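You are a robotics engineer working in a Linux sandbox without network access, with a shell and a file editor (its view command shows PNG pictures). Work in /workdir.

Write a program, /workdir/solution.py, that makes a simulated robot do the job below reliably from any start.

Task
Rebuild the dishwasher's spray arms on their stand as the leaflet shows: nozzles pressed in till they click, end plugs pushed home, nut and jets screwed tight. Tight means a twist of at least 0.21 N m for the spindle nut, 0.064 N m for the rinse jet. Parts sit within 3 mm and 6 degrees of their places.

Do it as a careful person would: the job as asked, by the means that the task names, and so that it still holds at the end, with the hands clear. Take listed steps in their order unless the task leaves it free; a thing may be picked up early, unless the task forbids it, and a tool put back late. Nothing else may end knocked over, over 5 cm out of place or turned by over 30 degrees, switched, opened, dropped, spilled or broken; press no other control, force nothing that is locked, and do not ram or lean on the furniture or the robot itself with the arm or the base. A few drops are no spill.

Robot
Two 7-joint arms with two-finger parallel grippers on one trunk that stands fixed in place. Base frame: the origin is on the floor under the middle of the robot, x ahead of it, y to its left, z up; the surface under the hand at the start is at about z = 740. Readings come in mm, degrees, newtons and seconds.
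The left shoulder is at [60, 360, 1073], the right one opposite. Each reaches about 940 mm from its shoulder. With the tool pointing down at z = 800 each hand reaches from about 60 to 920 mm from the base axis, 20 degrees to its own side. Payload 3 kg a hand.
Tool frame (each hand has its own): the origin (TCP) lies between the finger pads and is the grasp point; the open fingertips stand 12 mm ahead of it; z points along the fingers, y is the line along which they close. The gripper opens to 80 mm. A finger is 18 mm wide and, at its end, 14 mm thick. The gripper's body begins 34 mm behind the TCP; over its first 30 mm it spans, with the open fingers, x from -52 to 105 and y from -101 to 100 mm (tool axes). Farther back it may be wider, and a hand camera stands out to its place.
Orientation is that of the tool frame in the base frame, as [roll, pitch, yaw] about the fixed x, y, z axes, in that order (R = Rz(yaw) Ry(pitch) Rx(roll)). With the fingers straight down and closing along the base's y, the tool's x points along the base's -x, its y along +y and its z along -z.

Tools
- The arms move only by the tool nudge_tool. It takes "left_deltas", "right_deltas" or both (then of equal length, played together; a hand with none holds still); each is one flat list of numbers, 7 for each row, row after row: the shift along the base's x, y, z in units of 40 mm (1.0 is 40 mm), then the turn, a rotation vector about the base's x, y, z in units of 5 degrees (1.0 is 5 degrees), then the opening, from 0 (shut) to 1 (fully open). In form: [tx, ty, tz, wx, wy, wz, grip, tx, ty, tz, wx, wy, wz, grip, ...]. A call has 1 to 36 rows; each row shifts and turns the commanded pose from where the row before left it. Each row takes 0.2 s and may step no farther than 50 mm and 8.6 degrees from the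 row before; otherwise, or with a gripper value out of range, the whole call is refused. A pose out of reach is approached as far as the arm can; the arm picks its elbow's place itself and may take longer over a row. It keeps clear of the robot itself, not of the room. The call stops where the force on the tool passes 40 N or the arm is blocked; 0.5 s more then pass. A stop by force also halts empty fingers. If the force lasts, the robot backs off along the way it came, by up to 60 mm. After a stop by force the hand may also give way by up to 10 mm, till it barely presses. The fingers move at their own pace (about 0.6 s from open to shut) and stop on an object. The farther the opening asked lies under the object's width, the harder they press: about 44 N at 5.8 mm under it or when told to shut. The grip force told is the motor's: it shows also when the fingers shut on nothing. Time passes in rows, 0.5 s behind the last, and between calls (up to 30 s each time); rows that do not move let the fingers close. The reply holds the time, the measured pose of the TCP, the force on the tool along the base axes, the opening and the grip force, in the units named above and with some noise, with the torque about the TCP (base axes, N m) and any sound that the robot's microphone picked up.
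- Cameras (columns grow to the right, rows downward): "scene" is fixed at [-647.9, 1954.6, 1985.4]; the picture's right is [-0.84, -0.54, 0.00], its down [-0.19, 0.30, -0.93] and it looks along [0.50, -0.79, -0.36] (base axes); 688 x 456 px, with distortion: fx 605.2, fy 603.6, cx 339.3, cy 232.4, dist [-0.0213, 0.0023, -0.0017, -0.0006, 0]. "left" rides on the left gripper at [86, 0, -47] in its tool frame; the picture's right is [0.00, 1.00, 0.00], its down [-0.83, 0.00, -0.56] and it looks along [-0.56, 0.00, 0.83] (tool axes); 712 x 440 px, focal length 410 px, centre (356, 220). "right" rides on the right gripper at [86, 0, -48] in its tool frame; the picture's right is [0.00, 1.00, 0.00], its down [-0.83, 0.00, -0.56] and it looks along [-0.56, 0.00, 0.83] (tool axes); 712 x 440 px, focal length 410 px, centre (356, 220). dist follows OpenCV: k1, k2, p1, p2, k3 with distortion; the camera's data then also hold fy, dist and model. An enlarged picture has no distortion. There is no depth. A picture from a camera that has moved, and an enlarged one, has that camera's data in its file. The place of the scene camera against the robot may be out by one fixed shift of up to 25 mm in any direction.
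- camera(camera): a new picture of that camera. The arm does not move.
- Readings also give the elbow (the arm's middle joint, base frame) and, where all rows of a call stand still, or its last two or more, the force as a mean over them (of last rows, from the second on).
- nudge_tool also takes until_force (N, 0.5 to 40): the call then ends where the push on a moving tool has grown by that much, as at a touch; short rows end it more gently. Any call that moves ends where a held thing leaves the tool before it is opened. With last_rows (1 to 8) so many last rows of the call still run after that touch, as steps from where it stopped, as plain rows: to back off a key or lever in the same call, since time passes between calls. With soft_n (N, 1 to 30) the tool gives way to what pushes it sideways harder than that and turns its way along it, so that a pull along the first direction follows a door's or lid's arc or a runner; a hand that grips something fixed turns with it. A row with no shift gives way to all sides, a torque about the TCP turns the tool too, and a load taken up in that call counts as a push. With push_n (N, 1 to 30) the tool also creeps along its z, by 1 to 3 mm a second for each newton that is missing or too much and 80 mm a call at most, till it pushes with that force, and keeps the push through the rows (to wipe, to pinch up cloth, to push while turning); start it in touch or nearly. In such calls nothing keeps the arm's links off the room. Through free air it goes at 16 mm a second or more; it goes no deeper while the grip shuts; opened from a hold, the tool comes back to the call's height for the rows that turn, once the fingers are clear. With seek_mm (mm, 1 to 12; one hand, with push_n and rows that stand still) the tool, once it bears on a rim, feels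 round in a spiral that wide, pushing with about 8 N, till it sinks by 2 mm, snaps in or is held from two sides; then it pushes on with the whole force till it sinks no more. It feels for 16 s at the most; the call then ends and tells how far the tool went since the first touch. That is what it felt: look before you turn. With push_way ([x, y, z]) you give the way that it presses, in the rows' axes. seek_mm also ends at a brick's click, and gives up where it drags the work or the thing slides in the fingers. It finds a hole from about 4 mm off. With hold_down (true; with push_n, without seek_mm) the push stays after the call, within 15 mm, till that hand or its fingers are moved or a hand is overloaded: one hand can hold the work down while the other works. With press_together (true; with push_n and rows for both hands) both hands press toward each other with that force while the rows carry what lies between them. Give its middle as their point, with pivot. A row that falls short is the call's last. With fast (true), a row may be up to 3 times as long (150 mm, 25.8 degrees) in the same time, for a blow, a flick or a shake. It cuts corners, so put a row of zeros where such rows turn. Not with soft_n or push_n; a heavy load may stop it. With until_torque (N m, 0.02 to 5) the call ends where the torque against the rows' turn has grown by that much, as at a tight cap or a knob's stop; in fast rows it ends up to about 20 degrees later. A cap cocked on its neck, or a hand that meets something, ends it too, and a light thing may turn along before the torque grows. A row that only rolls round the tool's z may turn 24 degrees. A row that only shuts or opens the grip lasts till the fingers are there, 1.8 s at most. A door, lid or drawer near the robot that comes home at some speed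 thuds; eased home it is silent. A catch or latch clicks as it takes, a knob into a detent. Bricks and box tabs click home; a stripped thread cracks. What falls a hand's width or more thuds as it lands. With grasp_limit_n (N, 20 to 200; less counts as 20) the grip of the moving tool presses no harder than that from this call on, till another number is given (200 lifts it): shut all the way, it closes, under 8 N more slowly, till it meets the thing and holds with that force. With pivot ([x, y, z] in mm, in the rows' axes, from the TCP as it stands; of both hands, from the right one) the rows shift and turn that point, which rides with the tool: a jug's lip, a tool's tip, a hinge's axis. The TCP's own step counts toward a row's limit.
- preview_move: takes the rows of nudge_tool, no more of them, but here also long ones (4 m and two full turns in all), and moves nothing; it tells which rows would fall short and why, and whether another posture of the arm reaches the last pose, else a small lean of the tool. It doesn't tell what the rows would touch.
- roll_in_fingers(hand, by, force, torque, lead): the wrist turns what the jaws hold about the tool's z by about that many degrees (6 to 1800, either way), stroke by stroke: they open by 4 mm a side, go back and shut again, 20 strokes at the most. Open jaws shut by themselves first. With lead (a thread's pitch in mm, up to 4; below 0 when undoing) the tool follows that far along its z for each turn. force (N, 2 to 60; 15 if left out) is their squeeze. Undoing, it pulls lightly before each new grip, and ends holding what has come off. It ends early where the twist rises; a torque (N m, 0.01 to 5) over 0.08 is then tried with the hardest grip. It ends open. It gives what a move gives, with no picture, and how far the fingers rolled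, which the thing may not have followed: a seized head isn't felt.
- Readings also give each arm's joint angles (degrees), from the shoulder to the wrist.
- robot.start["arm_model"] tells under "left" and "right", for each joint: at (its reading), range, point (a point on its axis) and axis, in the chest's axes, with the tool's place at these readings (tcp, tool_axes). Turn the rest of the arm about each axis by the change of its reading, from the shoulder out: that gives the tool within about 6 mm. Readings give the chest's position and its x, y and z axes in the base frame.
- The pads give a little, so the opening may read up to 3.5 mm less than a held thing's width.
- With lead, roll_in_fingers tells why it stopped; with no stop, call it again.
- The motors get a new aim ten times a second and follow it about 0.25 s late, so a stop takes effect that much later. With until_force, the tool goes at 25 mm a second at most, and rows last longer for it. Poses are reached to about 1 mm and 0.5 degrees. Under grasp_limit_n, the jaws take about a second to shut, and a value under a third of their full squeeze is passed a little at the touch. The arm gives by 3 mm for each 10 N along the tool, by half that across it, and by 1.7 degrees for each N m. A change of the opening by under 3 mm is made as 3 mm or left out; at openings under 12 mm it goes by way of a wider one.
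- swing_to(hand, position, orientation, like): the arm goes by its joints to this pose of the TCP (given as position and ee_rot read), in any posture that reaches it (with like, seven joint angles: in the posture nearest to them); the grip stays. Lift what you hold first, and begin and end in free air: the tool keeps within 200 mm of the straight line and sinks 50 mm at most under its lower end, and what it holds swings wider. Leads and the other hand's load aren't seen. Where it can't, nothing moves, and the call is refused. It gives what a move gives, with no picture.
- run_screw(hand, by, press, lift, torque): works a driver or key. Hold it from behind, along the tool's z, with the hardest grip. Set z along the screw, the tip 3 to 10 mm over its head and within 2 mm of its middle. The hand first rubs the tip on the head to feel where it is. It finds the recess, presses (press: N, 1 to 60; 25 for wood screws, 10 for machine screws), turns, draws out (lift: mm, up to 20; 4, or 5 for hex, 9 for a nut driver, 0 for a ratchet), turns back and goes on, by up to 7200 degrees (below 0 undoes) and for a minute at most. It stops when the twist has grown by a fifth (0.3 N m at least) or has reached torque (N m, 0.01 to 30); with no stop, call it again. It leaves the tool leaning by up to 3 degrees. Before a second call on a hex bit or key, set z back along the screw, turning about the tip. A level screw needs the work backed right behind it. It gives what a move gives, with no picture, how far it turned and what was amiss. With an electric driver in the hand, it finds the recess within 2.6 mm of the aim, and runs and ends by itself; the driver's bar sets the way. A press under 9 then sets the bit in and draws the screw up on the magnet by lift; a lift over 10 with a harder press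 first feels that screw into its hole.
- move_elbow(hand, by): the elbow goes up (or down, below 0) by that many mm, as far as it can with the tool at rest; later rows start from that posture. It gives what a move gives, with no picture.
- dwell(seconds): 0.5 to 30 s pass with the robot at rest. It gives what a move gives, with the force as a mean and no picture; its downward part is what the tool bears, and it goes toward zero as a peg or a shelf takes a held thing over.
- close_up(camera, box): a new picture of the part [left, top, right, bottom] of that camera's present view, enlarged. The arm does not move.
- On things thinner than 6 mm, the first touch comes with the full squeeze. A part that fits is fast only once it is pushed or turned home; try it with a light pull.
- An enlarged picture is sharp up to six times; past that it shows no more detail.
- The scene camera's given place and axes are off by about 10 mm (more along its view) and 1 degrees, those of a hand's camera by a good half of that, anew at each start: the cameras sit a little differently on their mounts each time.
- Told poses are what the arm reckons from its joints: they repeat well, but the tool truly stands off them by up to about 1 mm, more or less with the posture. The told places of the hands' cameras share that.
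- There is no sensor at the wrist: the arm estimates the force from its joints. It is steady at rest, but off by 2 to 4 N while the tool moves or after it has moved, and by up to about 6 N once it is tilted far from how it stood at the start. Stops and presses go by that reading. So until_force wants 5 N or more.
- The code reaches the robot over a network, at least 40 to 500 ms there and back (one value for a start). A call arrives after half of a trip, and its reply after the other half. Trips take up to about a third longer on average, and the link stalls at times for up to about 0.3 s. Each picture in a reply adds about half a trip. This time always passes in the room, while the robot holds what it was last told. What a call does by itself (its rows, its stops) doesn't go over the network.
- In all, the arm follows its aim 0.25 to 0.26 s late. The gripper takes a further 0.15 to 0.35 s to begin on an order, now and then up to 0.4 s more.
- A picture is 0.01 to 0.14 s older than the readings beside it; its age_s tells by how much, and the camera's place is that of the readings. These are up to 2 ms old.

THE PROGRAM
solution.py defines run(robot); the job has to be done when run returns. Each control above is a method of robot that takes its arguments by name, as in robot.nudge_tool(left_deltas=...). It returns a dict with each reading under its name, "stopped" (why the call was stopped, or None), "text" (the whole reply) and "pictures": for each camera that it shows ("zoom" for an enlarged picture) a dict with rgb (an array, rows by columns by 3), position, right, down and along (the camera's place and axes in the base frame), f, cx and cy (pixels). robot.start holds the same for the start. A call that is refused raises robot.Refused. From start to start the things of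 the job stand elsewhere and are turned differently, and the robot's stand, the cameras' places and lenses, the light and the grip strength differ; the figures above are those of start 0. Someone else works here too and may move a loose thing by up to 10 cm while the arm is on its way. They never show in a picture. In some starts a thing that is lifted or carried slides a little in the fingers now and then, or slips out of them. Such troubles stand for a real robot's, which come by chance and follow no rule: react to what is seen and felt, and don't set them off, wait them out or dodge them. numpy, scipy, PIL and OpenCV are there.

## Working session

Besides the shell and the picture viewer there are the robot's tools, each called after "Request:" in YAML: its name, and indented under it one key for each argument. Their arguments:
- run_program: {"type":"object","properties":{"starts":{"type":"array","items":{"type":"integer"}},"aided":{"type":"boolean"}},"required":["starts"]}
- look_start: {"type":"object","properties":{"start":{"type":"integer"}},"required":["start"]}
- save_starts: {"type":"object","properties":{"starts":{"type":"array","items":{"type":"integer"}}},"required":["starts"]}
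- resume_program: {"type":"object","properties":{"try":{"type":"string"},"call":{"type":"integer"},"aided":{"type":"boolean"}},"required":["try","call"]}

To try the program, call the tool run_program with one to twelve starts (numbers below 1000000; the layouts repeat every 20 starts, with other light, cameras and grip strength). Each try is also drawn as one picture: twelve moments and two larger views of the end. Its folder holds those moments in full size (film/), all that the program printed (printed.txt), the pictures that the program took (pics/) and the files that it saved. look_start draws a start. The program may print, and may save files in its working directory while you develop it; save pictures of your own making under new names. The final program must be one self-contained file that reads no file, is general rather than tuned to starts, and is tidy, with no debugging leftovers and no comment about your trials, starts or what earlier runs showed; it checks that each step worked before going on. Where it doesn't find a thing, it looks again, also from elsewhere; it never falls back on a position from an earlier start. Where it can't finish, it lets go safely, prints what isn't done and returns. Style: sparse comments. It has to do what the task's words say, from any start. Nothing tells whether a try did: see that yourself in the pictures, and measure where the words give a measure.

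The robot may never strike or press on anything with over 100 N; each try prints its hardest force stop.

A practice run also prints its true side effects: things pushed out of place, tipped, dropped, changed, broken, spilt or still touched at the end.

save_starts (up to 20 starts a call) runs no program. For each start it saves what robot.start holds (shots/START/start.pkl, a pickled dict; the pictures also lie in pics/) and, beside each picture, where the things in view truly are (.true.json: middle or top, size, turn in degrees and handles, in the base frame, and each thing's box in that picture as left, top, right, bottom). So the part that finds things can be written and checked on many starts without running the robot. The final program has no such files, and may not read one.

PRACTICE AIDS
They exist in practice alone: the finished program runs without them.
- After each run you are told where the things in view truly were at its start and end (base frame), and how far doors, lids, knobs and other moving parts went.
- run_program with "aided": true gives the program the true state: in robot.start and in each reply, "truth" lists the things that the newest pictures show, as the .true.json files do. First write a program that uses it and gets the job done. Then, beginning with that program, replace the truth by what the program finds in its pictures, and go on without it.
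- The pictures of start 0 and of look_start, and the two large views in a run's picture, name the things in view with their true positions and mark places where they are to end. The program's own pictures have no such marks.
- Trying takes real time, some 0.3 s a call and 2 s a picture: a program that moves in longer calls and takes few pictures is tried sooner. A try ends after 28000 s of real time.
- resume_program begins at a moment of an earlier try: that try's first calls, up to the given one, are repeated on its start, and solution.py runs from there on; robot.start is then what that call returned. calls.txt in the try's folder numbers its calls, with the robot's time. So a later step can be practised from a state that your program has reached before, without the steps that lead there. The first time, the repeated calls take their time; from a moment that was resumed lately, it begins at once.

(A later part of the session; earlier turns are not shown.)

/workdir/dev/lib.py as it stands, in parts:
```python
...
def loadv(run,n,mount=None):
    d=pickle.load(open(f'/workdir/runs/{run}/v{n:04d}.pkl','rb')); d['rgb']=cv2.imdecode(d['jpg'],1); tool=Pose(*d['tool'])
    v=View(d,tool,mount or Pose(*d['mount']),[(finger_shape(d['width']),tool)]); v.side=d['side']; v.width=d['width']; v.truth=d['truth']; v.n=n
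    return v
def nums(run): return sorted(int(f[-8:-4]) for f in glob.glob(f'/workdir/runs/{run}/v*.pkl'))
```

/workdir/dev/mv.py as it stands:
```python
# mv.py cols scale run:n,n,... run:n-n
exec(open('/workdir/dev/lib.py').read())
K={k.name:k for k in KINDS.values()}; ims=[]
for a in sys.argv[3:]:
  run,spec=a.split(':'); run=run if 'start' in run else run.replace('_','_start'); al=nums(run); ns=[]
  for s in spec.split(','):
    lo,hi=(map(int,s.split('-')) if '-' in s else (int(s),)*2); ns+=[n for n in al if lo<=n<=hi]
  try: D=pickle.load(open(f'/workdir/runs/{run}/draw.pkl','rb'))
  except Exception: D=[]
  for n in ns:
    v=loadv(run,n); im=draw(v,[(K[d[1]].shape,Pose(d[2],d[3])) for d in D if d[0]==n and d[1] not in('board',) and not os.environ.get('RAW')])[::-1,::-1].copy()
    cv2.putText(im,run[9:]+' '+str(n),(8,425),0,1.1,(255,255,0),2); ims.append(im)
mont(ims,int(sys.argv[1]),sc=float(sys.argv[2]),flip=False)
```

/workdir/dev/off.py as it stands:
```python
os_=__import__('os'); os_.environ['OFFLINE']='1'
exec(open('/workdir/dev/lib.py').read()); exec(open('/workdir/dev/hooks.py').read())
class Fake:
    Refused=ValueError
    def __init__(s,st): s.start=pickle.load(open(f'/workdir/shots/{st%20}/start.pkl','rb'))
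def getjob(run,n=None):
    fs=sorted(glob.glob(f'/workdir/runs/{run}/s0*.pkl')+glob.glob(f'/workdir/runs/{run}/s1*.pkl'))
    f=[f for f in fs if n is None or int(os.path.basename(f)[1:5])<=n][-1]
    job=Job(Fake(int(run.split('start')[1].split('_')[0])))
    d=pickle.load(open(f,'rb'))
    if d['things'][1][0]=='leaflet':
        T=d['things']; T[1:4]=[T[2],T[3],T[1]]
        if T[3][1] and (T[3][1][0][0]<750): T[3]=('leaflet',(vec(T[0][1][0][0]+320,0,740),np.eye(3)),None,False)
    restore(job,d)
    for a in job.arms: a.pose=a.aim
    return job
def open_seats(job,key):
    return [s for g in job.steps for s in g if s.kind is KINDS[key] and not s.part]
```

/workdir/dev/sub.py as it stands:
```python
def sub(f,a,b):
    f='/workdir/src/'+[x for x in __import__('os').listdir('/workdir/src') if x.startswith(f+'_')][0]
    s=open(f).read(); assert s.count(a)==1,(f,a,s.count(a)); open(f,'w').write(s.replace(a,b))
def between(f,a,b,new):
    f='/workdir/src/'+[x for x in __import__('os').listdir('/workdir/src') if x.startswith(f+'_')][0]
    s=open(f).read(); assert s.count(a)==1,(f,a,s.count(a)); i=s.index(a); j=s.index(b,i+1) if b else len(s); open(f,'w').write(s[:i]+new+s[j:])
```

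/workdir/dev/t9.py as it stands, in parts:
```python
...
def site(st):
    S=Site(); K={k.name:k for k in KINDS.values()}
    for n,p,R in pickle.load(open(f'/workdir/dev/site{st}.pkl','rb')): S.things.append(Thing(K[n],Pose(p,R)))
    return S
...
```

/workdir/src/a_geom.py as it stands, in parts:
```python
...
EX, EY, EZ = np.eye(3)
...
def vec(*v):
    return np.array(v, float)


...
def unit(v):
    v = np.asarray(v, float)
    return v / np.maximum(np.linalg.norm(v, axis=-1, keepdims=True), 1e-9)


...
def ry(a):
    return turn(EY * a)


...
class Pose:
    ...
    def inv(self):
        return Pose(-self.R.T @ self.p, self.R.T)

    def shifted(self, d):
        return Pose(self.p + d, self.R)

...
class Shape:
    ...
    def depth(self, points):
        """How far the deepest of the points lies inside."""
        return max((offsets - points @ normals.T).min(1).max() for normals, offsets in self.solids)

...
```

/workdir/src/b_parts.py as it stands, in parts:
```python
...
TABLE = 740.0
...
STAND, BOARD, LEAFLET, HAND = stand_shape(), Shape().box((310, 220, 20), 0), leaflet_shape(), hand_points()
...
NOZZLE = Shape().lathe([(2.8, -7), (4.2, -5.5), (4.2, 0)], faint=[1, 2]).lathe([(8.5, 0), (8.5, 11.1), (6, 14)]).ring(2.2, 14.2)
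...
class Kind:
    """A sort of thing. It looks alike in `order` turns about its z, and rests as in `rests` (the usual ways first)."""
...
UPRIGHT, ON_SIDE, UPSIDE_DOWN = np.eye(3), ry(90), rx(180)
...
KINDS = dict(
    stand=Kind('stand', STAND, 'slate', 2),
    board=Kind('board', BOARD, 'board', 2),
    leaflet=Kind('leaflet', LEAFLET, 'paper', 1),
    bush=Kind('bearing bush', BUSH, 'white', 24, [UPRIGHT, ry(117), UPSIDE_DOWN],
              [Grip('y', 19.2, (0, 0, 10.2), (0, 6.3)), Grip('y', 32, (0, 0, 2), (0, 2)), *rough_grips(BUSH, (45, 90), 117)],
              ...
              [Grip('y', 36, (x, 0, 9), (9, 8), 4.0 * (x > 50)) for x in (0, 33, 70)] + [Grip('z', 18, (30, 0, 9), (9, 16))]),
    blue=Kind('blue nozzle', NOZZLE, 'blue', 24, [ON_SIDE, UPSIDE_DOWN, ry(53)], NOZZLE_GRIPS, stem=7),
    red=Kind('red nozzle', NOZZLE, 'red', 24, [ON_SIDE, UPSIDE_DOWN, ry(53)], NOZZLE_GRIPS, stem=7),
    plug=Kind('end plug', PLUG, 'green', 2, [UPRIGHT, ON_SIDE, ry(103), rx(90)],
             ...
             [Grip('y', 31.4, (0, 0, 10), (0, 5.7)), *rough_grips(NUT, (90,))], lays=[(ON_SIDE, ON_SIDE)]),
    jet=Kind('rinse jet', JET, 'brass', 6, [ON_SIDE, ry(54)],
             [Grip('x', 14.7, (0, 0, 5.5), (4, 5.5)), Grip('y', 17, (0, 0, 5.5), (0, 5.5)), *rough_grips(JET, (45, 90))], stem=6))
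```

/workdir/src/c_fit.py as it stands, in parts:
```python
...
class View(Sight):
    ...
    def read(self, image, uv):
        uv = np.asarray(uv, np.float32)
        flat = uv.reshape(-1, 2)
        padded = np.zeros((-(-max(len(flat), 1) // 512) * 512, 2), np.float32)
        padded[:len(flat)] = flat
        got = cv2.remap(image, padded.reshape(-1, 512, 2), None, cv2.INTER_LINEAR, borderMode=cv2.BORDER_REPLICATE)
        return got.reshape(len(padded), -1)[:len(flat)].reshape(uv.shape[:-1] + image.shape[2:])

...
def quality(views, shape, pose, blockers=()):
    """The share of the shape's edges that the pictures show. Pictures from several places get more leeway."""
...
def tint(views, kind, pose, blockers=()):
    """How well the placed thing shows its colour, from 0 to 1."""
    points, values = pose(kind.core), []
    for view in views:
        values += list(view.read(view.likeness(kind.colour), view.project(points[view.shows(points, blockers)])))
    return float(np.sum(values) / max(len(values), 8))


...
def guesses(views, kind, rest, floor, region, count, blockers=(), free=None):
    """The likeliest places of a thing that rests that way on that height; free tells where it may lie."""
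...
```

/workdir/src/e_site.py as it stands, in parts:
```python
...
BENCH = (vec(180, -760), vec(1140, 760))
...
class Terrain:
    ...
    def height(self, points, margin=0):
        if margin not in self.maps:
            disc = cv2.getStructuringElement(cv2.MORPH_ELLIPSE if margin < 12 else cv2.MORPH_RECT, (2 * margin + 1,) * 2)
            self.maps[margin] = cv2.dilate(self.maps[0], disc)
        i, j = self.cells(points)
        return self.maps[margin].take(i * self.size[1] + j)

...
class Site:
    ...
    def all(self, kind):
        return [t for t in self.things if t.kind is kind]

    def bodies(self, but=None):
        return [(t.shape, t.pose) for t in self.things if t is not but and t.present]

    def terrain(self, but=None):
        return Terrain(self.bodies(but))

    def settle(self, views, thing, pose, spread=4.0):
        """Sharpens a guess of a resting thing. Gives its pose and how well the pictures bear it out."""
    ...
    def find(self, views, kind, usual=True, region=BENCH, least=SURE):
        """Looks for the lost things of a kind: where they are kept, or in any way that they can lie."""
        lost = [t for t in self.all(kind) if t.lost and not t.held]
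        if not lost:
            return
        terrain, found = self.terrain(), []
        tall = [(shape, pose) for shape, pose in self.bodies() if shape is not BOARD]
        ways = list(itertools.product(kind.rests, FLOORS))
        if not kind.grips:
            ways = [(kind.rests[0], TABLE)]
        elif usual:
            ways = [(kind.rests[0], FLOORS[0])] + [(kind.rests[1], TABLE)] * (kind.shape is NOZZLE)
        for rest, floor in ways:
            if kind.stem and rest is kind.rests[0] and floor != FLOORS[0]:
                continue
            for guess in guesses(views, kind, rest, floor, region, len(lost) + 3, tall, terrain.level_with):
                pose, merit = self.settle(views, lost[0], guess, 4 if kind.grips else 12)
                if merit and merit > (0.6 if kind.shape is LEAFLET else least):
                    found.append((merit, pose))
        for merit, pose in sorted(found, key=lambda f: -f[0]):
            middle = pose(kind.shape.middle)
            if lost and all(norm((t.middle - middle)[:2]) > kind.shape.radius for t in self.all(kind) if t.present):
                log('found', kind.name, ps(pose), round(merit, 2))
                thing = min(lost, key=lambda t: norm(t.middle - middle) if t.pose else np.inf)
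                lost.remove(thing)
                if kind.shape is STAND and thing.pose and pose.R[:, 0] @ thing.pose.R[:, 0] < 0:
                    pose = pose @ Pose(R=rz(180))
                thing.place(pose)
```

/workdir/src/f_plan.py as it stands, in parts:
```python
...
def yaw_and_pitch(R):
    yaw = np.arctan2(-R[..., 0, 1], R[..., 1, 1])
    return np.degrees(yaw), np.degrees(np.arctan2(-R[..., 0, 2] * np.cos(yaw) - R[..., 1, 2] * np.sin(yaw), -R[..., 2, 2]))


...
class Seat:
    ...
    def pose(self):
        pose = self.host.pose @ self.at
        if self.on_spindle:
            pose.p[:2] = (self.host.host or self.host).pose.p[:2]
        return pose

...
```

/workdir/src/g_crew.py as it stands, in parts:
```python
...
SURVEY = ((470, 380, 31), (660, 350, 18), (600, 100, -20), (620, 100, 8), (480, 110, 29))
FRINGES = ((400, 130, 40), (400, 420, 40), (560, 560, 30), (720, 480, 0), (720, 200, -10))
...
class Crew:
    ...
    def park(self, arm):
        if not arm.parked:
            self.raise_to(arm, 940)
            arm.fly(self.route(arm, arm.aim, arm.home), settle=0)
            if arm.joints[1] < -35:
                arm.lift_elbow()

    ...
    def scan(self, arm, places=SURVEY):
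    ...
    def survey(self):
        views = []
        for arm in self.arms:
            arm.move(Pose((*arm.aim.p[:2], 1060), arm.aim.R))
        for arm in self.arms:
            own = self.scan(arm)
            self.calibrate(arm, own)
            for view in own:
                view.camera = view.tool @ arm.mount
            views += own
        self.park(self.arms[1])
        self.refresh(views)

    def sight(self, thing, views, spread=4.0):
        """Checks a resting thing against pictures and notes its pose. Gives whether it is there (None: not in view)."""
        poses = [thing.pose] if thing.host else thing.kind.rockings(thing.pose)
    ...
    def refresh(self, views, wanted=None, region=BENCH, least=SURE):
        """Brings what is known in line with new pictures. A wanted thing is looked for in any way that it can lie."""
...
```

```bash
cd /workdir; cat > /tmp/q.py <<'E'
exec(open('/workdir/dev/off.py').read())
job=getjob('045_start97',630)
for t in job.site.things:
    if t.pose: print(t.name,t.present,np.round(t.pose.p,1),round(t.pose.yaw,1))
tool=Pose((698.2, 93.9, 796.9),Rotation.from_euler('xyz',[-179.4,-44.7,-120.6],degrees=True).as_matrix())
print(yaw_and_pitch(tool.R))
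ter=job.site.terrain()
for dz in (0,-4,-8,-12,-20,-40):
    P=tool.shifted(dz*EZ)(HAND)
    h=P[:,2]-ter.height(P,3); k=h.argmin(); print(dz,h.min(),HAND[k],P[k])
lf=[t for t in job.site.things if t.shape is LEAFLET][0]
P=tool(HAND); d=LEAFLET.depth(lf.pose.inv()(P)); print(d)
q=lf.pose.inv()(P); n=unit(vec(-265,0,96.5)); dist=q@n-n[2]*265; ins=np.abs(q[:,1])<210; print(dist[ins].min() if ins.any() else None, dist.min(), q[dist.argmin()])
arm=job.arms[1]; print(arm.pivots, arm.wrist)
for n in nums('045_start97'):
    if 590<n<700:
        for t in loadv('045_start97',n).truth:
            if t['name'] in('leaflet',) or 'leaf' in t['name']: print(n,t)
E
python3 /tmp/q.py | cut -c1-300; grep -i "leaflet" runs/045_start97/log.txt | head -5 | cut -c1-200; grep -i leaflet -A12 shots/17/pics/000_scene.true.json | head -30 | tr -d '\n '
```

```text
stand True [582.9 -64.  739.7] 158.9
board True [ 586.7 -418.1  740. ] -1.2
board True [557.8 297.4 740. ] 172.6
blue nozzle True [539.9 -47.  791.8] 8.7
blue nozzle True [629.5 -81.4 791.7] 54.2
blue nozzle True [508.1 -34.8 791.8] -111.2
blue nozzle True [661.2 -93.6 791.7] -66.1
red nozzle True [ 692.9 -105.8  791.7] 98.7
red nozzle True [476.4 -22.6 791.9] -171.0
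end plug True [435.8  -7.  781.5] -18.8
end plug True [611.3 251.3 760. ] 81.9
thrust ring True [ 541.  -361.5  759.8] 0.0
rinse jet True [ 706.6 -365.6  760. ] 28.8
rinse jet True [ 705.3 -425.3  760. ] 26.5
wash arm True [584.6 -64.2 773.8] -21.0
rinse arm True [ 584.6 -495.3  760. ] -1.1
square coupling True [ 476.3 -427.3  760. ] -1.3
bearing bush True [582.9 -64.  769.7] 83.0
spindle nut True [ 625.8 -423.3  760. ] 7.5
(np.float64(59.82204461613552), np.float64(44.70236431207075))
0 47.30127780508417 [-18.5 101.  -34. ] [629.45 176.75 807.3 ]
-4 43.30127780508417 [-18.5 101.  -34. ] [629.45 176.75 803.3 ]
-8 39.30127780508417 [-18.5 101.  -34. ] [629.45 176.75 799.3 ]
-12 35.30127780508417 [-18.5 101.  -34. ] [629.45 176.75 795.3 ]
-20 27.30127780508417 [-18.5 101.  -34. ] [629.45 176.75 787.3 ]
-40 7.301277805084169 [-18.5 101.  -34. ] [629.45 176.75 767.3 ]Traceback (most recent call last):
  File "/tmp/q.py", line 12, in <module>
    P=tool(HAND); d=LEAFLET.depth(lf.pose.inv()(P)); print(d)
                                  ^^^^^^^^^^^
AttributeError: 'NoneType' object has no attribute 'inv'
```

```bash
cd /workdir; ls runs/045_start97 | head -20; ls runs/045_start97/film; grep -n "found" runs/045_start97/log.txt | head -24 | cut -c1-160; for r in runs/045_start* runs/0[34][0-9]_start*; do [ -f $r/log.txt ] && { grep -q "found stand\|mount" $r/log.txt && echo -n "$(basename $r):$(grep -c 'found leaflet' $r/log.txt) "; }; done; python3 -c "
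import json
for t in json.load(open('/workdir/shots/17/pics/000_scene.true.json')): print(t) if isinstance(t,dict) and 'leaf' in t['name'] else None
"
```

```text
calls.txt
draw.pkl
film
film.png
log.txt
pics
printed.txt
s0042_survey.pkl
s0101_step.pkl
s0155_step.pkl
s0174_step.pkl
s0203_step.pkl
s0223_step.pkl
s0259_step.pkl
s0281_step.pkl
s0316_step.pkl
s0355_step.pkl
s0391_step.pkl
s0403_step.pkl
s0430_step.pkl
00_0s.png
01_61s.png
02_127s.png
03_200s.png
04_287s.png
05_446s.png
06_624s.png
07_901s.png
08_1055s.png
09_1299s.png
10_1532s.png
11_1828s.png
28:[42 92s] found board [ 586.4 -418.   740. ] z[0. 0. 1.] yaw -1.6 0.8
29:[42 92s] found board [555.9 298.3 740. ] z[0. 0. 1.] yaw 172.2 0.74
30:[42 92s] found blue nozzle [548.7 243.6 760. ] z[0. 0. 1.] yaw 0.0 0.65
31:[42 92s] found blue nozzle [554.2 417.3 748.5] z[-0.79  0.62  0.  ] yaw 141.9 0.64
32:[42 92s] found blue nozzle [376.2 225.3 748.5] z[-0.88 -0.47  0.  ] yaw -152.0 0.56
33:[42 92s] found blue nozzle [529.8 174.  748.5] z[-0.85  0.53  0.  ] yaw 147.8 0.54
34:[42 92s] found red nozzle [440.9 259.3 760. ] z[0. 0. 1.] yaw 0.0 0.7
35:[42 92s] found red nozzle [494.4 125.6 748.5] z[-0.34 -0.94  0.  ] yaw -109.7 0.63
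36:[42 92s] found end plug [677.2 241.8 760. ] z[0. 0. 1.] yaw 81.6 0.72
37:[42 92s] found end plug [610.1 251.2 760. ] z[0. 0. 1.] yaw 81.5 0.7
38:[42 92s] found thrust ring [ 537.2 -362.1  759.8] z[0. 0. 1.] yaw 0.0 0.78
39:[42 92s] found rinse jet [ 708.5 -366.5  760. ] z[0. 0. 1.] yaw 32.6 0.69
40:[42 92s] found rinse jet [ 706.1 -426.7  760. ] z[0. 0. 1.] yaw 26.9 0.48
41:[42 92s] found wash arm [566.  372.7 759.9] z[0. 0. 1.] yaw 172.0 0.71
42:[42 92s] found rinse arm [ 584.3 -495.8  760. ] z[0. 0. 1.] yaw -1.5 0.71
43:[42 92s] found square coupling [ 475.6 -426.8  760. ] z[0. 0. 1.] yaw -1.6 0.83
44:[42 92s] found bearing bush [ 473.1 -359.9  760. ] z[0. 0. 1.] yaw 7.5 0.72
45:[42 92s] found spindle nut [ 625.8 -423.6  760. ] z[0. 0. 1.] yaw 7.5 0.66
83:[66 159s] found bearing bush [ 554.  -249.4  740. ] z[0. 0. 1.] yaw 7.5 0.78
165:[123 265s] found wash arm [569.3 334.4 760. ] z[0. 0. 1.] yaw 171.3 0.78
451:[339 708s] found blue nozzle [536.2  37.3 748.5] z[-0.31  0.95  0.  ] yaw 108.0 0.75
631:[474 953s] found red nozzle [533.2 100.  748.5] z[-0.85 -0.53  0.  ] yaw -147.8 0.73
771:[577 1175s] found end plug [395.1  13.5 749. ] z[ 0.93 -0.38  0.  ] yaw -22.1 0.81
1003:[742 1518s] found square coupling [ 534.8 -178.3  740. ] z[0. 0. 1.] yaw 45.6 0.85
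045_start100:1 045_start89:1 045_start90:1 045_start91:1 045_start92:1 045_start93:1 045_start94:1 045_start95:1 045_start96:1 045_start97:0 045_start98:1 045_start99:1 032_start19:1 032_start22:1 032_start27:1 032_start30:0 032_start40:1 032_start41:1 032_start48:1 032_start49:1 032_start5:1 032_start51:1 032_start52:1 032_start53:1 033_start51:0 035_start23:1 035_start25:1 035_start26:1 035_start28:1 035_start31:1 035_start34:1 035_start35:1 035_start36:1 035_start37:1 035_start38:1 035_start39:1 035_start44:1 038_start23:1 038_start29:1 038_start32:1 038_start33:1 038_start34:1 038_start42:1 038_start43:1 038_start44:1 038_start45:0 038_start46:1 038_start47:1 038_start50:1 039_start33:0 039_start54:1 039_start55:1 039_start56:1 039_start57:1 039_start58:1 039_start59:1 039_start60:1 039_start61:1 039_start62:1 039_start63:1 039_start64:1 040_start54:0 041_start65:1 041_start66:1 041_start67:1 041_start68:1 041_start69:1 041_start70:1 041_start71:1 041_start72:1 041_start73:1 041_start74:1 041_start75:1 041_start76:1 044_start79:1 045_start100:1 045_start89:1 045_start90:1 045_start91:1 045_start92:1 045_start93:1 045_start94:1 045_start95:1 045_start96:1 045_start97:0 045_start98:1 045_start99:1 
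```

```bash
cd /workdir; RAW=1 python3 dev/mv.py 3 0.6 045_97:1-42 2>&1 | tail -1; python3 - <<'E'
from PIL import Image
im=Image.open('/tmp/m.png'); print(im.size)
E
```

```text
(1281, 1584)
```

View /workdir/runs/045_start97/film/09_1299s.png

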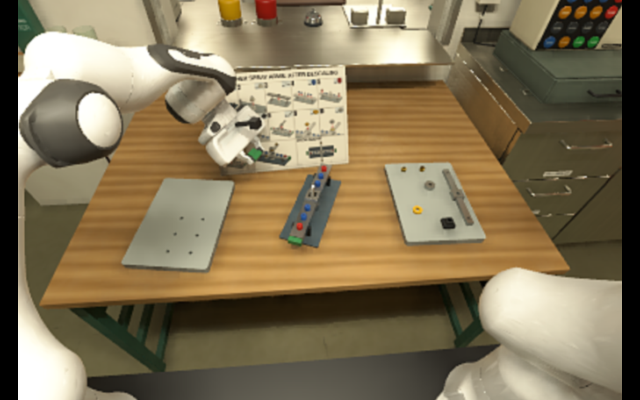

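```bash
cd /workdir; grep -h "found leaflet" runs/03[2589]_start*/log.txt runs/04*_start*/log.txt | awk '{print $0}' | sed 's/.*found leaflet//' | sort | cut -c1-90 | awk 'NR%2==0' | head -50; cat > /tmp/q.py <<'E'
exec(open('/workdir/dev/off.py').read())
print(nums('045_start97')[:20]); print(nums('038_start45')[:20]); print(nums('032_start30')[:20])
E
python3 /tmp/q.py; cat dev/leaf.py; cat dev/lib.py | head -60
```

```text
 [ 838.5 -110.7  740.2] z[0. 0. 1.] yaw -2.3 0.76
 [ 839.5 -111.   740.2] z[0. 0. 1.] yaw -2.1 0.71
 [ 878.3 -142.8  740.1] z[0. 0. 1.] yaw 1.2 0.74
 [ 890.7 -146.3  740.1] z[0. 0. 1.] yaw 3.9 0.76
 [ 891.1 -147.4  740. ] z[0. 0. 1.] yaw 3.6 0.67
 [769.  -29.8 740.3] z[0. 0. 1.] yaw 1.0 0.73
 [769.2 -29.9 740.1] z[0. 0. 1.] yaw 1.0 0.7
 [814.8 -80.6 740.2] z[0. 0. 1.] yaw -5.4 0.71
 [815.2 -82.2 740. ] z[0. 0. 1.] yaw -5.5 0.73
 [816.2 -80.4 740.2] z[0. 0. 1.] yaw -5.3 0.72
 [855.7 -45.1 740. ] z[0. 0. 1.] yaw -4.1 0.69
 [856.7  16.1 740.1] z[0. 0. 1.] yaw 4.2 0.67
 [856.8 -42.5 740.2] z[0. 0. 1.] yaw -3.6 0.7
 [874.   32.1 740.1] z[0. 0. 1.] yaw -8.4 0.77
 [875.1  31.2 740. ] z[0. 0. 1.] yaw -8.3 0.74
 [887.9 -68.  740.1] z[0. 0. 1.] yaw 9.0 0.76
 [893.9  -9.  740. ] z[0. 0. 1.] yaw -1.1 0.64
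 [896.5  -7.1 740.2] z[0. 0. 1.] yaw -0.9 0.72
 [905.  148.1 740. ] z[0. 0. 1.] yaw -6.8 0.79
 [905.6 148.8 740.1] z[0. 0. 1.] yaw -6.7 0.75
 [917.1  76.4 740. ] z[0. 0. 1.] yaw 4.0 0.67
 [917.3  90.7 740.2] z[0. 0. 1.] yaw 12.6 0.75
 [928.3 -69.4 740.1] z[0. 0. 1.] yaw -5.8 0.77
 [929.8 -70.6 740. ] z[0. 0. 1.] yaw -6.0 0.77
 [932.2  71.6 740. ] z[0. 0. 1.] yaw 7.6 0.65
 [958.  222.7 739.9] z[0. 0. 1.] yaw -10.3 0.71
 [959.9 220.2 740. ] z[0. 0. 1.] yaw -10.7 0.65
 [967.  -91.4 740.1] z[0. 0. 1.] yaw -6.7 0.7
 [979.  -25.7 740. ] z[0. 0. 1.] yaw -0.6 0.67
 [979.3 -25.9 740. ] z[0. 0. 1.] yaw -0.7 0.71
 [980.3 -25.1 739.9] z[0. 0. 1.] yaw -0.5 0.7
 [984.7 -80.1 740.1] z[0. 0. 1.] yaw 2.2 0.75
 [986.5 -18.2 740.1] z[0. 0. 1.] yaw -1.6 0.72
 [987.2 -18.6 740. ] z[0. 0. 1.] yaw -1.7 0.66
[5, 7, 9, 11, 13, 15, 17, 19, 21, 25, 27, 29, 31, 33, 35, 37, 39, 41, 47, 48]
[5, 7, 9, 11, 13, 15, 17, 19, 21, 25, 27, 29, 31, 33, 35, 37, 39, 41, 47, 48]
[5, 7, 9, 11, 13, 15, 17, 19, 21, 25, 27, 29, 31, 33, 35, 37, 39, 41, 47, 48]
exec(open('/workdir/dev/off.py').read())
ims=[]
for run in sys.argv[1:]:
    job=getjob(run); L=job.site.all(KINDS['leaflet'])[0]
    if not L.pose: print(run,'no leaflet'); continue
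    u,v=np.meshgrid(np.linspace(210,-210,420),np.linspace(1,0,282))
    P=L.pose(np.dstack([-96.5*(1-v),u,265*v]))
    best=np.zeros(P.shape[:2]); im=np.zeros(P.shape[:2]+(3,),np.uint8)
    n=L.pose.R@unit((-265,0,96.5))
    for k in nums(run)[:150]:
        V=loadv(run,k)
        if V.f>411: continue
        d=V.camera.p-P; r=np.linalg.norm(d,axis=2)
        w=V.shows(P.reshape(-1,3)).reshape(P.shape[:2])*(d@n/r)/r**2*((P-V.camera.p)@V.camera.R[:,2]>30)
        m=w>best*1.2; best[m]=w[m]; im[m]=V.read(V.rgb,V.project(P))[m]
    cv2.putText(im,run.split('_')[1],(300,20),0,.7,(255,0,0),2); ims.append(im)
mont(ims,4,flip=False)
import glob,pickle,json,sys,os,time
import numpy as np, cv2
from PIL import Image
np.set_printoptions(suppress=True,linewidth=220,precision=2)
for f in sorted(glob.glob('/workdir/src/*.py')): exec(compile(open(f).read(),f,'exec'))
def draw(view,items,sc=1,blockers=()):
    im=cv2.resize(view.rgb,None,fx=sc,fy=sc,interpolation=cv2.INTER_CUBIC).copy()
    for shape,pose in items:
        P,T=view.outline(shape,pose,blockers,spacing=4)
        for u in view.project(pose(P)):
            cv2.circle(im,tuple(int(round(x*16)) for x in (u+.5)*sc-.5),12,(0,255,255) if 1 else 0,-1,cv2.LINE_AA,4)
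    return im
def mont(ims,cols,name='/tmp/m.png',sc=1,flip=True):
    ims=[cv2.resize(i[::-1,::-1] if flip else i,None,fx=sc,fy=sc,interpolation=cv2.INTER_AREA) for i in ims]
    h=max(i.shape[0] for i in ims);w=max(i.shape[1] for i in ims)
    W=np.zeros((h*-(-len(ims)//cols),w*cols,3),np.uint8)
    for k,i in enumerate(ims): W[k//cols*h:k//cols*h+i.shape[0],k%cols*w:k%cols*w+i.shape[1]]=i
    Image.fromarray(W).save(name)
from scipy.spatial import cKDTree
def told(pic):
    C=np.array([pic['right'],pic['down'],pic['along']]).T
    return Pose(pic['position'],Rotation.from_matrix(C).as_matrix())@MOUNT.inv()
def tune(make,params,free,obs,reaches=(1.5,1,.6,.4,.3),slack=(5,5,5,2,2,2),blockers=()):
    """obs: list of [views, pose]; refits poses and params in turn-free joint ICP"""
    params=dict(params)
    for reach in reaches:
        S=make(**params); J=[];R=[];W=[]
        n=len(free); N=n+6*len(obs)
        Ss=[make(**{**params,k:params[k]+.05}) for k in free]
        for i,(views,pose) in enumerate(obs):
            for v in views:
                m=Match(v,S,pose,max(1.3,reach*v.scale(pose.p)),blockers)
                if len(m.points)==0: continue
                j=np.zeros((len(m.points),N)); r=m.misses(pose)
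                for a,e in enumerate(np.eye(6)): j[:,n+6*i+a]=(m.misses(pose.nudged(.01*e))-r)/.01
                uv=v.project(pose(m.points))
                for a,s2 in enumerate(Ss):
                    P,T=v.outline(s2,pose,blockers); u2,n2=v.normals(pose(P),T@pose.R.T)
                    d,k=cKDTree(np.c_[P]).query(m.points)
                    j[:,a]=np.where(d<.15,np.sum((u2[k]-uv)*m.normal,1)/.05,0)
                J.append(j);R.append(r);W.append((m.weight/m.reach/(1+(r/m.reach)**2))**2)
        J=np.vstack(J);R=np.concatenate(R);W=np.concatenate(W)
        pr=np.r_[np.ones(n)/4,np.tile(1/np.maximum(np.array(slack,float),1e-3)**2,len(obs))]
        H=J.T@(J*W[:,None])+np.diag(pr); x=-np.linalg.solve(H,J.T@(W*R))
        for a,k in enumerate(free): params[k]+=x[a]
        for i,o in enumerate(obs): o[1]=o[1].nudged(x[n+6*i:n+6*i+6])
    sd=np.sqrt(np.diag(np.linalg.inv(H)))
    print({k:(round(float(params[k]),2),round(float(sd[a]),2)) for a,k in enumerate(free)})
    return params
def loadv(run,n,mount=None):
    d=pickle.load(open(f'/workdir/runs/{run}/v{n:04d}.pkl','rb')); d['rgb']=cv2.imdecode(d['jpg'],1); tool=Pose(*d['tool'])
    v=View(d,tool,mount or Pose(*d['mount']),[(finger_shape(d['width']),tool)]); v.side=d['side']; v.width=d['width']; v.truth=d['truth']; v.n=n
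    return v
def nums(run): return sorted(int(f[-8:-4]) for f in glob.glob(f'/workdir/runs/{run}/v*.pkl'))
```

View /tmp/m.png

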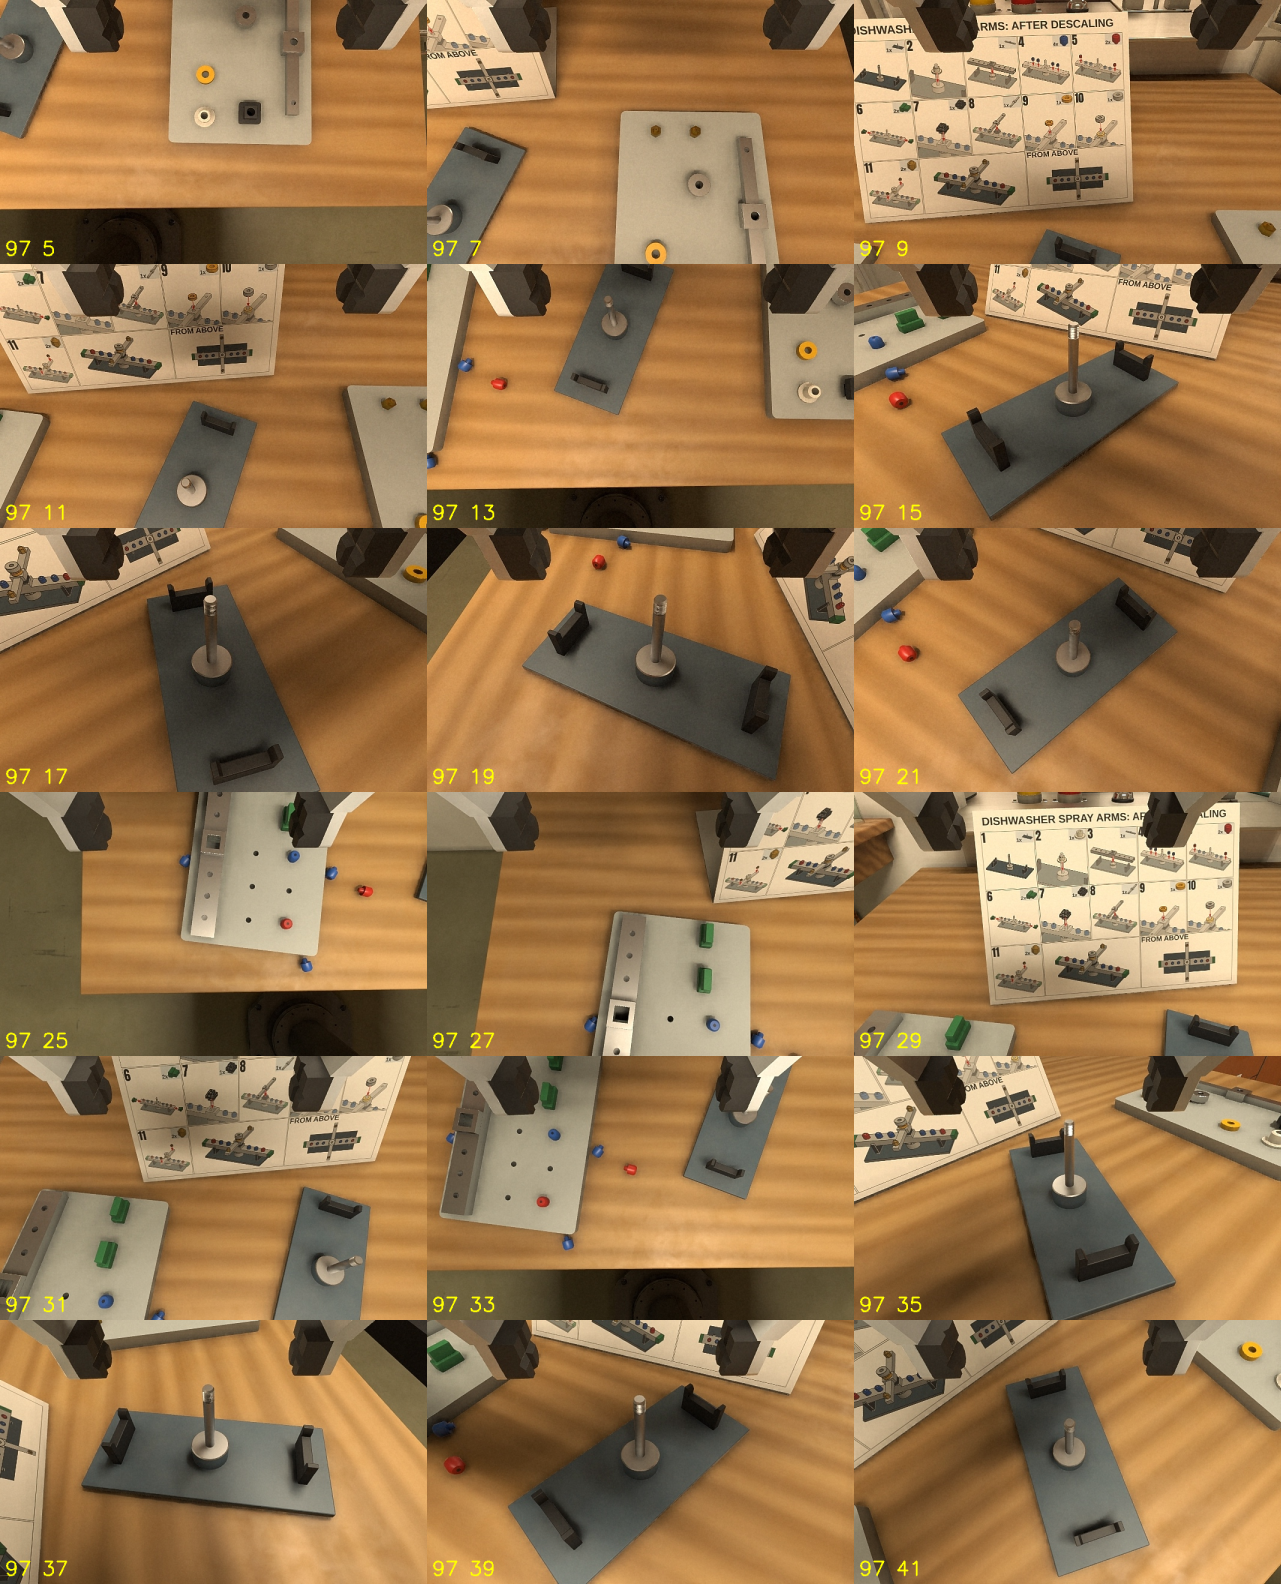

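```bash
cd /workdir; cat > /tmp/q.py <<'E'
exec(open('/workdir/dev/off.py').read())
def survey_views(run):
    out=[]
    for ns,m in (((5,7,9,11,13),47),((25,27,29,31,33),41)):
        vs=[loadv(run,n) for n in ns]; cast=np.median([v.cast for v in vs],0)
        arm=[a for a in job.arms if a.side==vs[0].side][0]
        for v in vs: v.cast=cast; v.camera=v.tool@arm.mount
        out+=vs
    return out
for run in sys.argv[1:]:
    job=getjob(run,45); views=survey_views(run); site=job.site; kind=KINDS['leaflet']; L=site.all(kind)[0]
    was=L.pose; L.lost=True
    for t in site.things:
        if t.kind.grips: t.lost=True
    terrain=site.terrain(); tall=[(s,p) for s,p in site.bodies() if s is not BOARD]
    print(run, was and np.round(was.p))
    for g in guesses(views,kind,kind.rests[0],TABLE,BENCH,4,tall,terrain.level_with):
        pose,merit=site.settle(views,L,g,12)
        print('  ',np.round(g.p),round(g.yaw),'->',np.round(pose.p),round(pose.yaw,1),merit and round(merit,2),'q',round(quality(views,LEAFLET,pose),2),'tint',round(tint(views,kind,pose),2))
E
python3 /tmp/q.py 045_start97 038_start45 032_start30 035_start37 039_start57 045_start90
```

```text
045_start97 None
   [858.  16. 740.] 6 -> [856.  18. 740.] 4.4 0.59 q 0.59 tint 0.8
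   [854.  34. 740.] 6 -> [856.  27. 740.] 4.4 0.58 q 0.58 tint 0.79
   [858.  -5. 740.] 3 -> [856.  17. 740.] 4.4 0.59 q 0.59 tint 0.8
   [854.  54. 740.] 6 -> [855.  32. 740.] 4.4 0.58 q 0.58 tint 0.79
038_start45 None
   [966. -82. 740.] -6 -> [965. -89. 740.] -5.9 0.6 q 0.6 tint 0.8
   [ 963. -100.  740.] -9 -> [965. -89. 740.] -5.9 0.59 q 0.59 tint 0.8
   [ 462. -257.  740.] -3 -> [ 456. -238.  740.] -1.2 0.33 q 0.33 tint 0.51
   [ 462. -236.  740.] -3 -> [ 458. -214.  740.] -0.6 0.32 q 0.32 tint 0.5
032_start30 None
   [932.  72. 740.] 9 -> [933.  72. 740.] 7.2 0.6 q 0.61 tint 0.8
   [935.  54. 740.] 9 -> [933.  72. 740.] 7.1 0.6 q 0.61 tint 0.8
   [928.  90. 740.] 9 -> [933.  72. 740.] 7.1 0.6 q 0.61 tint 0.8
   [938.  34. 740.] 9 -> [936.  49. 740.] 7.2 0.56 q 0.56 tint 0.79
035_start37 [857.  24. 740.]
   [858.  16. 740.] 6 -> [857.  16. 740.] 4.5 0.72 q 0.72 tint 0.8
   [854.  40. 740.] 6 -> [857.  24. 740.] 4.5 0.72 q 0.72 tint 0.79
   [858.  -5. 740.] 6 -> [857.  16. 740.] 4.5 0.72 q 0.72 tint 0.8
   [854.  62. 740.] 6 -> [855.  41. 740.] 4.5 0.68 q 0.68 tint 0.78
039_start57 [857.  16. 740.]
   [858.  16. 740.] 6 -> [857.  16. 740.] 4.2 0.67 q 0.67 tint 0.82
   [854.  34. 740.] 6 -> [857.  16. 740.] 4.2 0.67 q 0.67 tint 0.82
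   [858.  -5. 740.] 3 -> [857.  16. 740.] 4.2 0.67 q 0.67 tint 0.82
   [854.  54. 740.] 6 -> [856.  31. 740.] 4.2 0.66 q 0.66 tint 0.82
045_start90 [932.  72. 740.]
   [935.  68. 740.] 9 -> [932.  72. 740.] 7.6 0.66 q 0.65 tint 0.81
   [932.  86. 740.] 9 -> [932.  72. 740.] 7.6 0.66 q 0.65 tint 0.81
   [938.  40. 740.] 9 -> [934.  61. 740.] 7.7 0.64 q 0.64 tint 0.82
   [942.  16. 740.] 9 -> [940.  17. 740.] 7.8 0.58 q 0.58 tint 0.75
```

```bash
cd /workdir; cp -r src /tmp/src_bak11; sed -n 1,100p src/a_geom.py; grep -n "def \|^class" src/a_geom.py | tail -28; sed -n 286,358p src/h_job.py
```

```text
"""Rebuilds the dishwasher's spray arms on their stand with two arms and their hand cameras."""
import itertools
import re

import cv2
import numpy as np
from scipy.optimize import least_squares
from scipy.spatial.transform import Rotation

EX, EY, EZ = np.eye(3)
DOWN = np.diag([-1.0, 1.0, -1.0])


# ---------------------------------------------------------------- geometry

def vec(*v):
    return np.array(v, float)


def norm(v):
    return float(np.linalg.norm(v))


def unit(v):
    v = np.asarray(v, float)
    return v / np.maximum(np.linalg.norm(v, axis=-1, keepdims=True), 1e-9)


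def turn(w):
    return Rotation.from_rotvec(np.asarray(w, float), degrees=True).as_matrix()


def turn_of(R):
    return Rotation.from_matrix(R).as_rotvec(degrees=True)


def rx(a):
    return turn(EX * a)


def ry(a):
    return turn(EY * a)


def rz(a):
    return turn(EZ * a)


def wrap(a, period=360.0):
    return (a + period / 2) % period - period / 2


def heading(v):
    return float(np.degrees(np.arctan2(v[1], v[0])))


def angle(a, b):
    return float(np.degrees(np.arccos(np.clip(unit(a) @ unit(b), -1, 1))))


def swing(a, b):
    """The smallest rotation that takes direction a to b."""
    axis = np.cross(a, b)
    if norm(axis) < 1e-9:
        axis = np.cross(a, EX if abs(unit(a)[0]) < 0.9 else EY)
    return turn(unit(axis) * angle(a, b))


class Pose:
    def __init__(self, p=(0, 0, 0), R=None):
        self.p = np.array(p, float)
        self.R = np.eye(3) if R is None else np.array(R, float)

    def __matmul__(self, other):
        return Pose(self(other.p), self.R @ other.R)

    def __call__(self, points):
        return np.asarray(points, float) @ self.R.T + self.p

    def inv(self):
        return Pose(-self.R.T @ self.p, self.R.T)

    def shifted(self, d):
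        return Pose(self.p + d, self.R)

    def nudged(self, x):
        return Pose(self.p + x[:3], turn(x[3:]) @ self.R)

    def turned(self, R, about):
        return Pose(about + R @ (self.p - about), R @ self.R)

    def spun(self, yaw, own_point):
        return self.turned(rz(yaw), self(own_point))

    def toward(self, other, share):
        return self.nudged(share * self.gap(other))

    def gap(self, other):
        return np.r_[other.p - self.p, turn_of(other.R @ self.R.T)]

70:    def __init__(self, p=(0, 0, 0), R=None):
74:    def __matmul__(self, other):
77:    def __call__(self, points):
80:    def inv(self):
83:    def shifted(self, d):
86:    def nudged(self, x):
89:    def turned(self, R, about):
92:    def spun(self, yaw, own_point):
95:    def toward(self, other, share):
98:    def gap(self, other):
102:    def yaw(self):
106:class Shape:
109:    def __init__(self):
113:    def _solid(self, normals, offsets, hull):
120:    def line(self, a, b, n1=EZ, n2=EZ, fillet=0.0):
124:    def loop(self, points):
129:    def ring(self, radius, z, at=(0, 0)):
133:    def box(self, size, z, at=(0, 0), fillet=0.0, edges='tsb'):
149:    def lathe(self, profile, faint=()):
165:    def hexagon(self, flats, z0, z1):
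176:    def heights(self, pose, xy):
187:    def depth(self, points):
191:    def hides(self, eye, points, margin=0.08):
202:    def edges(self, eye, step, wanted=None):
206:        def straight(a, b):
235:class Group:
238:    def __init__(self, body, riders):
242:    def edges(self, eye, step, wanted):
                    return True
                if short() < 4.5:
                    arm.back_off(EZ * 15)
                    raise Trouble(f'the {seat.kind.name} missed its hole')
            elif shape is PLUG:
                if advance(1, 6, 1.2) and 5 < short() < 14:
                    advance(1, 10, 1.0)
                touched = short() < 5 and advance(-10, 11, 1.0)
                if short() < 14:
                    return short() < 3.5 and (touched or short() > -8.5)
            elif shape in THREADS:
                touched = advance(-3, 6, 1.0)
                if shape is NUT or short() < 4.6:
                    return touched or short() > -1.5
            else:
                if short() < seat.lead - 5 or not advance(seat.lead - 6, 7, 1.2):
                    if short() < 16 or not advance(14, 7, 3):
                        advance(-5, 7, 1.5)
                if short() < 3.2 - min(spare, 0):
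                    return short() > -4
            arm.ease()
            if attempt and shape in (COUPLING, RINSE_ARM) and short() < 12:
                part = arm.pose @ arm.load[1]
                arm.move(Pose(part.p + 2 * EZ, rz(3.0 * attempt * (-1) ** attempt) @ part.R) @ arm.load[1].inv())
            arm.feel(way)
            if norm(np.cross((arm.pose @ arm.load[1]).p - seat.pose.p, way)) > 5.5:
                break
        return False

    def insert(self, thing, plan):
        arm, seat = plan.arm, plan.seat
        turned = seat.pose.inv() @ plan.goal

        def tool(before):
            return (seat.pose @ turned @ arm.load[1].inv()).shifted(-seat.way * before)

        for _ in range(3):
            sights = [(around(seat.mouth, 10), 1.0)]
            if thing.shape.radius > 50:
                sights.append((self.stand.pose(STAND.cloud[::5]), 0.2))
            elif seat.on_spindle:
                sights.append((self.stand.pose(EZ[None] * BOSS_TOP), 1.0))
            if not self.arrive(arm, self.vantage(arm, self.hover(tool(seat.lead + 6), 22), sights)):
                continue
            self.check_load(arm)
            if not self.aim_at(arm, seat):
                self.find_stand()
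                continue
            terrain = self.site.terrain()
            for pose in (tool(seat.short(station)) for station in seat.stations()):
                room = min(terrain.headroom(pose(finger_points(arm.width)), 0) + 2, terrain.headroom(pose(HAND), 1))
                if room < 0 or arm.solve([pose])[1][0] < 0:
                    self.planner.shun(arm, plan.goal(thing.shape.middle), pose.R, 10.0)
                    raise Trouble(f'the grasp on the {thing.name} leaves no room at its place')
            self.travel(arm, tool(seat.lead + 3).shifted(EZ * 12), margin=4)
            arm.move(tool(seat.lead + 3), step=6, within=0.35)
            log('over', tool(seat.lead + 3).gap(arm.pose), arm.force)
            if self.drive(arm, seat):
                thing.attach(seat.host)
                seat.part = thing
                return self.leave(arm, seat)
            log('failed', arm.look().n)
            arm.back_off(-seat.way * (seat.lead + 5 - seat.short(arm.pose @ arm.load[1])))
            # A plug may have tipped in the fingers, which doesn't show from behind, so it is taken anew.
            if thing.shape is PLUG:
                break
        self.planner.shun(arm, plan.goal(thing.shape.middle), tool(0).R, 3.0)
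        raise Trouble(f'the {thing.name} did not go on')

    def leave(self, arm, seat):
        """Lets go of a part in its seat and checks it. A threaded one is screwed tight first if the grasp allows it."""
        thing, held = arm.load
        grasp, fast = held.inv(), arm.clicked or thing.shape not in (NOZZLE, *THREADS)
```

```bash
cd /workdir; cat > /tmp/e.py <<'E'
exec(open('/workdir/dev/sub.py').read())
sub('e',"if merit and merit > (0.6 if kind.shape is LEAFLET else least):","if merit and merit > least:")
sub('g',"""        self.park(self.arms[1])
        self.refresh(views)
""","""        self.park(self.arms[1])
        self.refresh(views)
        if any(thing.lost for thing in self.site.things if not thing.kind.grips):
            self.refresh([view for arm in self.arms for view in self.scan(arm, SURVEY + FRINGES)])
""")
sub('b',"blue=Kind('blue nozzle', NOZZLE, 'blue', 24, [ON_SIDE, UPSIDE_DOWN, ry(53)]","blue=Kind('blue nozzle', NOZZLE, 'blue', 24, [ON_SIDE, UPSIDE_DOWN, ry(53), UPRIGHT]")
sub('b',"red=Kind('red nozzle', NOZZLE, 'red', 24, [ON_SIDE, UPSIDE_DOWN, ry(53)]","red=Kind('red nozzle', NOZZLE, 'red', 24, [ON_SIDE, UPSIDE_DOWN, ry(53), UPRIGHT]")
sub('b',"JET, 'brass', 6, [ON_SIDE, ry(54)]","JET, 'brass', 6, [ON_SIDE, ry(54), UPRIGHT]")
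E
python3 /tmp/e.py; for s in 92 93 94 98 100; do echo == $s; W=150 dev/lg 045_start$s | grep "SABOTAGE\|found\|TROUBLE" | tail -n 200 | awk '/SABOTAGE/{buf=""} {buf=buf"\n"$0} END{print buf}' | head -9; done
```

```text
== 92

[60 156s] SABOTAGE bearing bush 6 14 [ 436.7 -265.   895.5] [-98.06 250.45 155.82]
[62 159s] TROUBLE dropped on purpose
[68 172s] found bearing bush [ 434.2 -261.5  758. ] z[ 0. -0. -1.] yaw 0.0 0.79
[68 172s] TROUBLE found no way to take the bearing bush
[69 178s] TROUBLE found no way to take the bearing bush
[74 187s] found bearing bush [ 434.6 -261.4  758. ] z[ 0. -0. -1.] yaw 7.5 0.77
[74 187s] TROUBLE found no way to take the bearing bush
[79 200s] found bearing bush [ 434.4 -261.5  758. ] z[ 0. -0. -1.] yaw 7.5 0.77
== 93

[989 1988s] SABOTAGE rinse arm 17 18 [567.7 -17.6 888.6] [ 34.14  26.43 148.54]
[991 1991s] TROUBLE dropped on purpose
[1072 2243s] found rinse arm [637.1  12.5 807.8] z[0.08 1.   0.  ] yaw 175.4 0.48
[1107 2391s] found rinse arm [581.   17.4 807.9] z[0.09 1.   0.  ] yaw 175.1 0.54
[1107 2391s] TROUBLE found no way to turn the rinse arm over
[1186 2672s] found rinse arm [580.9  17.2 807.8] z[0.09 1.   0.  ] yaw 175.1 0.54
[1186 2672s] TROUBLE found no way to turn the rinse arm over
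[1265 2951s] found rinse arm [637.5  12.4 807.8] z[0.08 1.   0.  ] yaw 175.3 0.49
== 94

[119 262s] SABOTAGE wash arm 16 16 [587.4 -21.6 891.4] [-37.68  59.65 152.  ]
[121 266s] TROUBLE dropped on purpose
[201 478s] found wash arm [574.5  10.  740. ] z[0. 0. 1.] yaw 102.3 0.48
[283 709s] found wash arm [574.4  10.  740. ] z[0. 0. 1.] yaw 102.2 0.47
[289 741s] found wash arm [574.   6. 740.] z[0. 0. 1.] yaw 102.3 0.55
[295 757s] found wash arm [570.2   9.1 750. ] z[0. 0. 1.] yaw 102.1 0.56
[301 773s] found wash arm [570.3   9.2 750. ] z[0. 0. 1.] yaw 102.4 0.57
[307 789s] found wash arm [574.7   6.3 740. ] z[0. 0. 1.] yaw 101.9 0.55
== 98

[55 139s] SABOTAGE bearing bush 11 14 [ 543.8 -131.7  894.4] [-99.74 -20.43 154.52]
[57 143s] TROUBLE dropped on purpose
[63 154s] found bearing bush [ 506.4 -161.8  758. ] z[ 0. -0. -1.] yaw 7.5 0.71
[69 186s] found bearing bush [ 506.7 -164.9  756. ] z[-0.26  0.85 -0.45] yaw -73.4 0.7
[80 233s] found bearing bush [ 507.2 -164.9  756. ] z[-0.36  0.82 -0.45] yaw -66.3 0.64
[91 279s] found bearing bush [ 507.3 -164.7  756.1] z[-0.29  0.84 -0.45] yaw -70.9 0.62
[102 326s] found bearing bush [ 501.4 -165.6  766. ] z[ 0.41  0.79 -0.45] yaw -117.3 0.56
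[108 353s] found bearing bush [ 506.4 -162.3  750. ] z[0. 0. 1.] yaw 0.0 0.66
== 100

[112 221s] SABOTAGE wash arm 9 18 [577.5 167.7 889.6] [253.    -8.22 149.48]
[114 224s] TROUBLE dropped on purpose
[194 461s] TROUBLE could not find the wash arm
[273 723s] found wash arm [ 558.3 -455.7  760. ] z[0. 0. 1.] yaw 173.5 0.42
[355 974s] found wash arm [365.2 130.8 758. ] z[ 1. -0.  0.] yaw 89.8 0.42
[355 974s] TROUBLE found no way to take the wash arm
[434 1226s] found wash arm [ 558.5 -455.7  760. ] z[0. 0. 1.] yaw 173.5 0.43
[516 1472s] found wash arm [365.2 130.  758. ] z[ 1. -0.  0.] yaw 89.9 0.43
```

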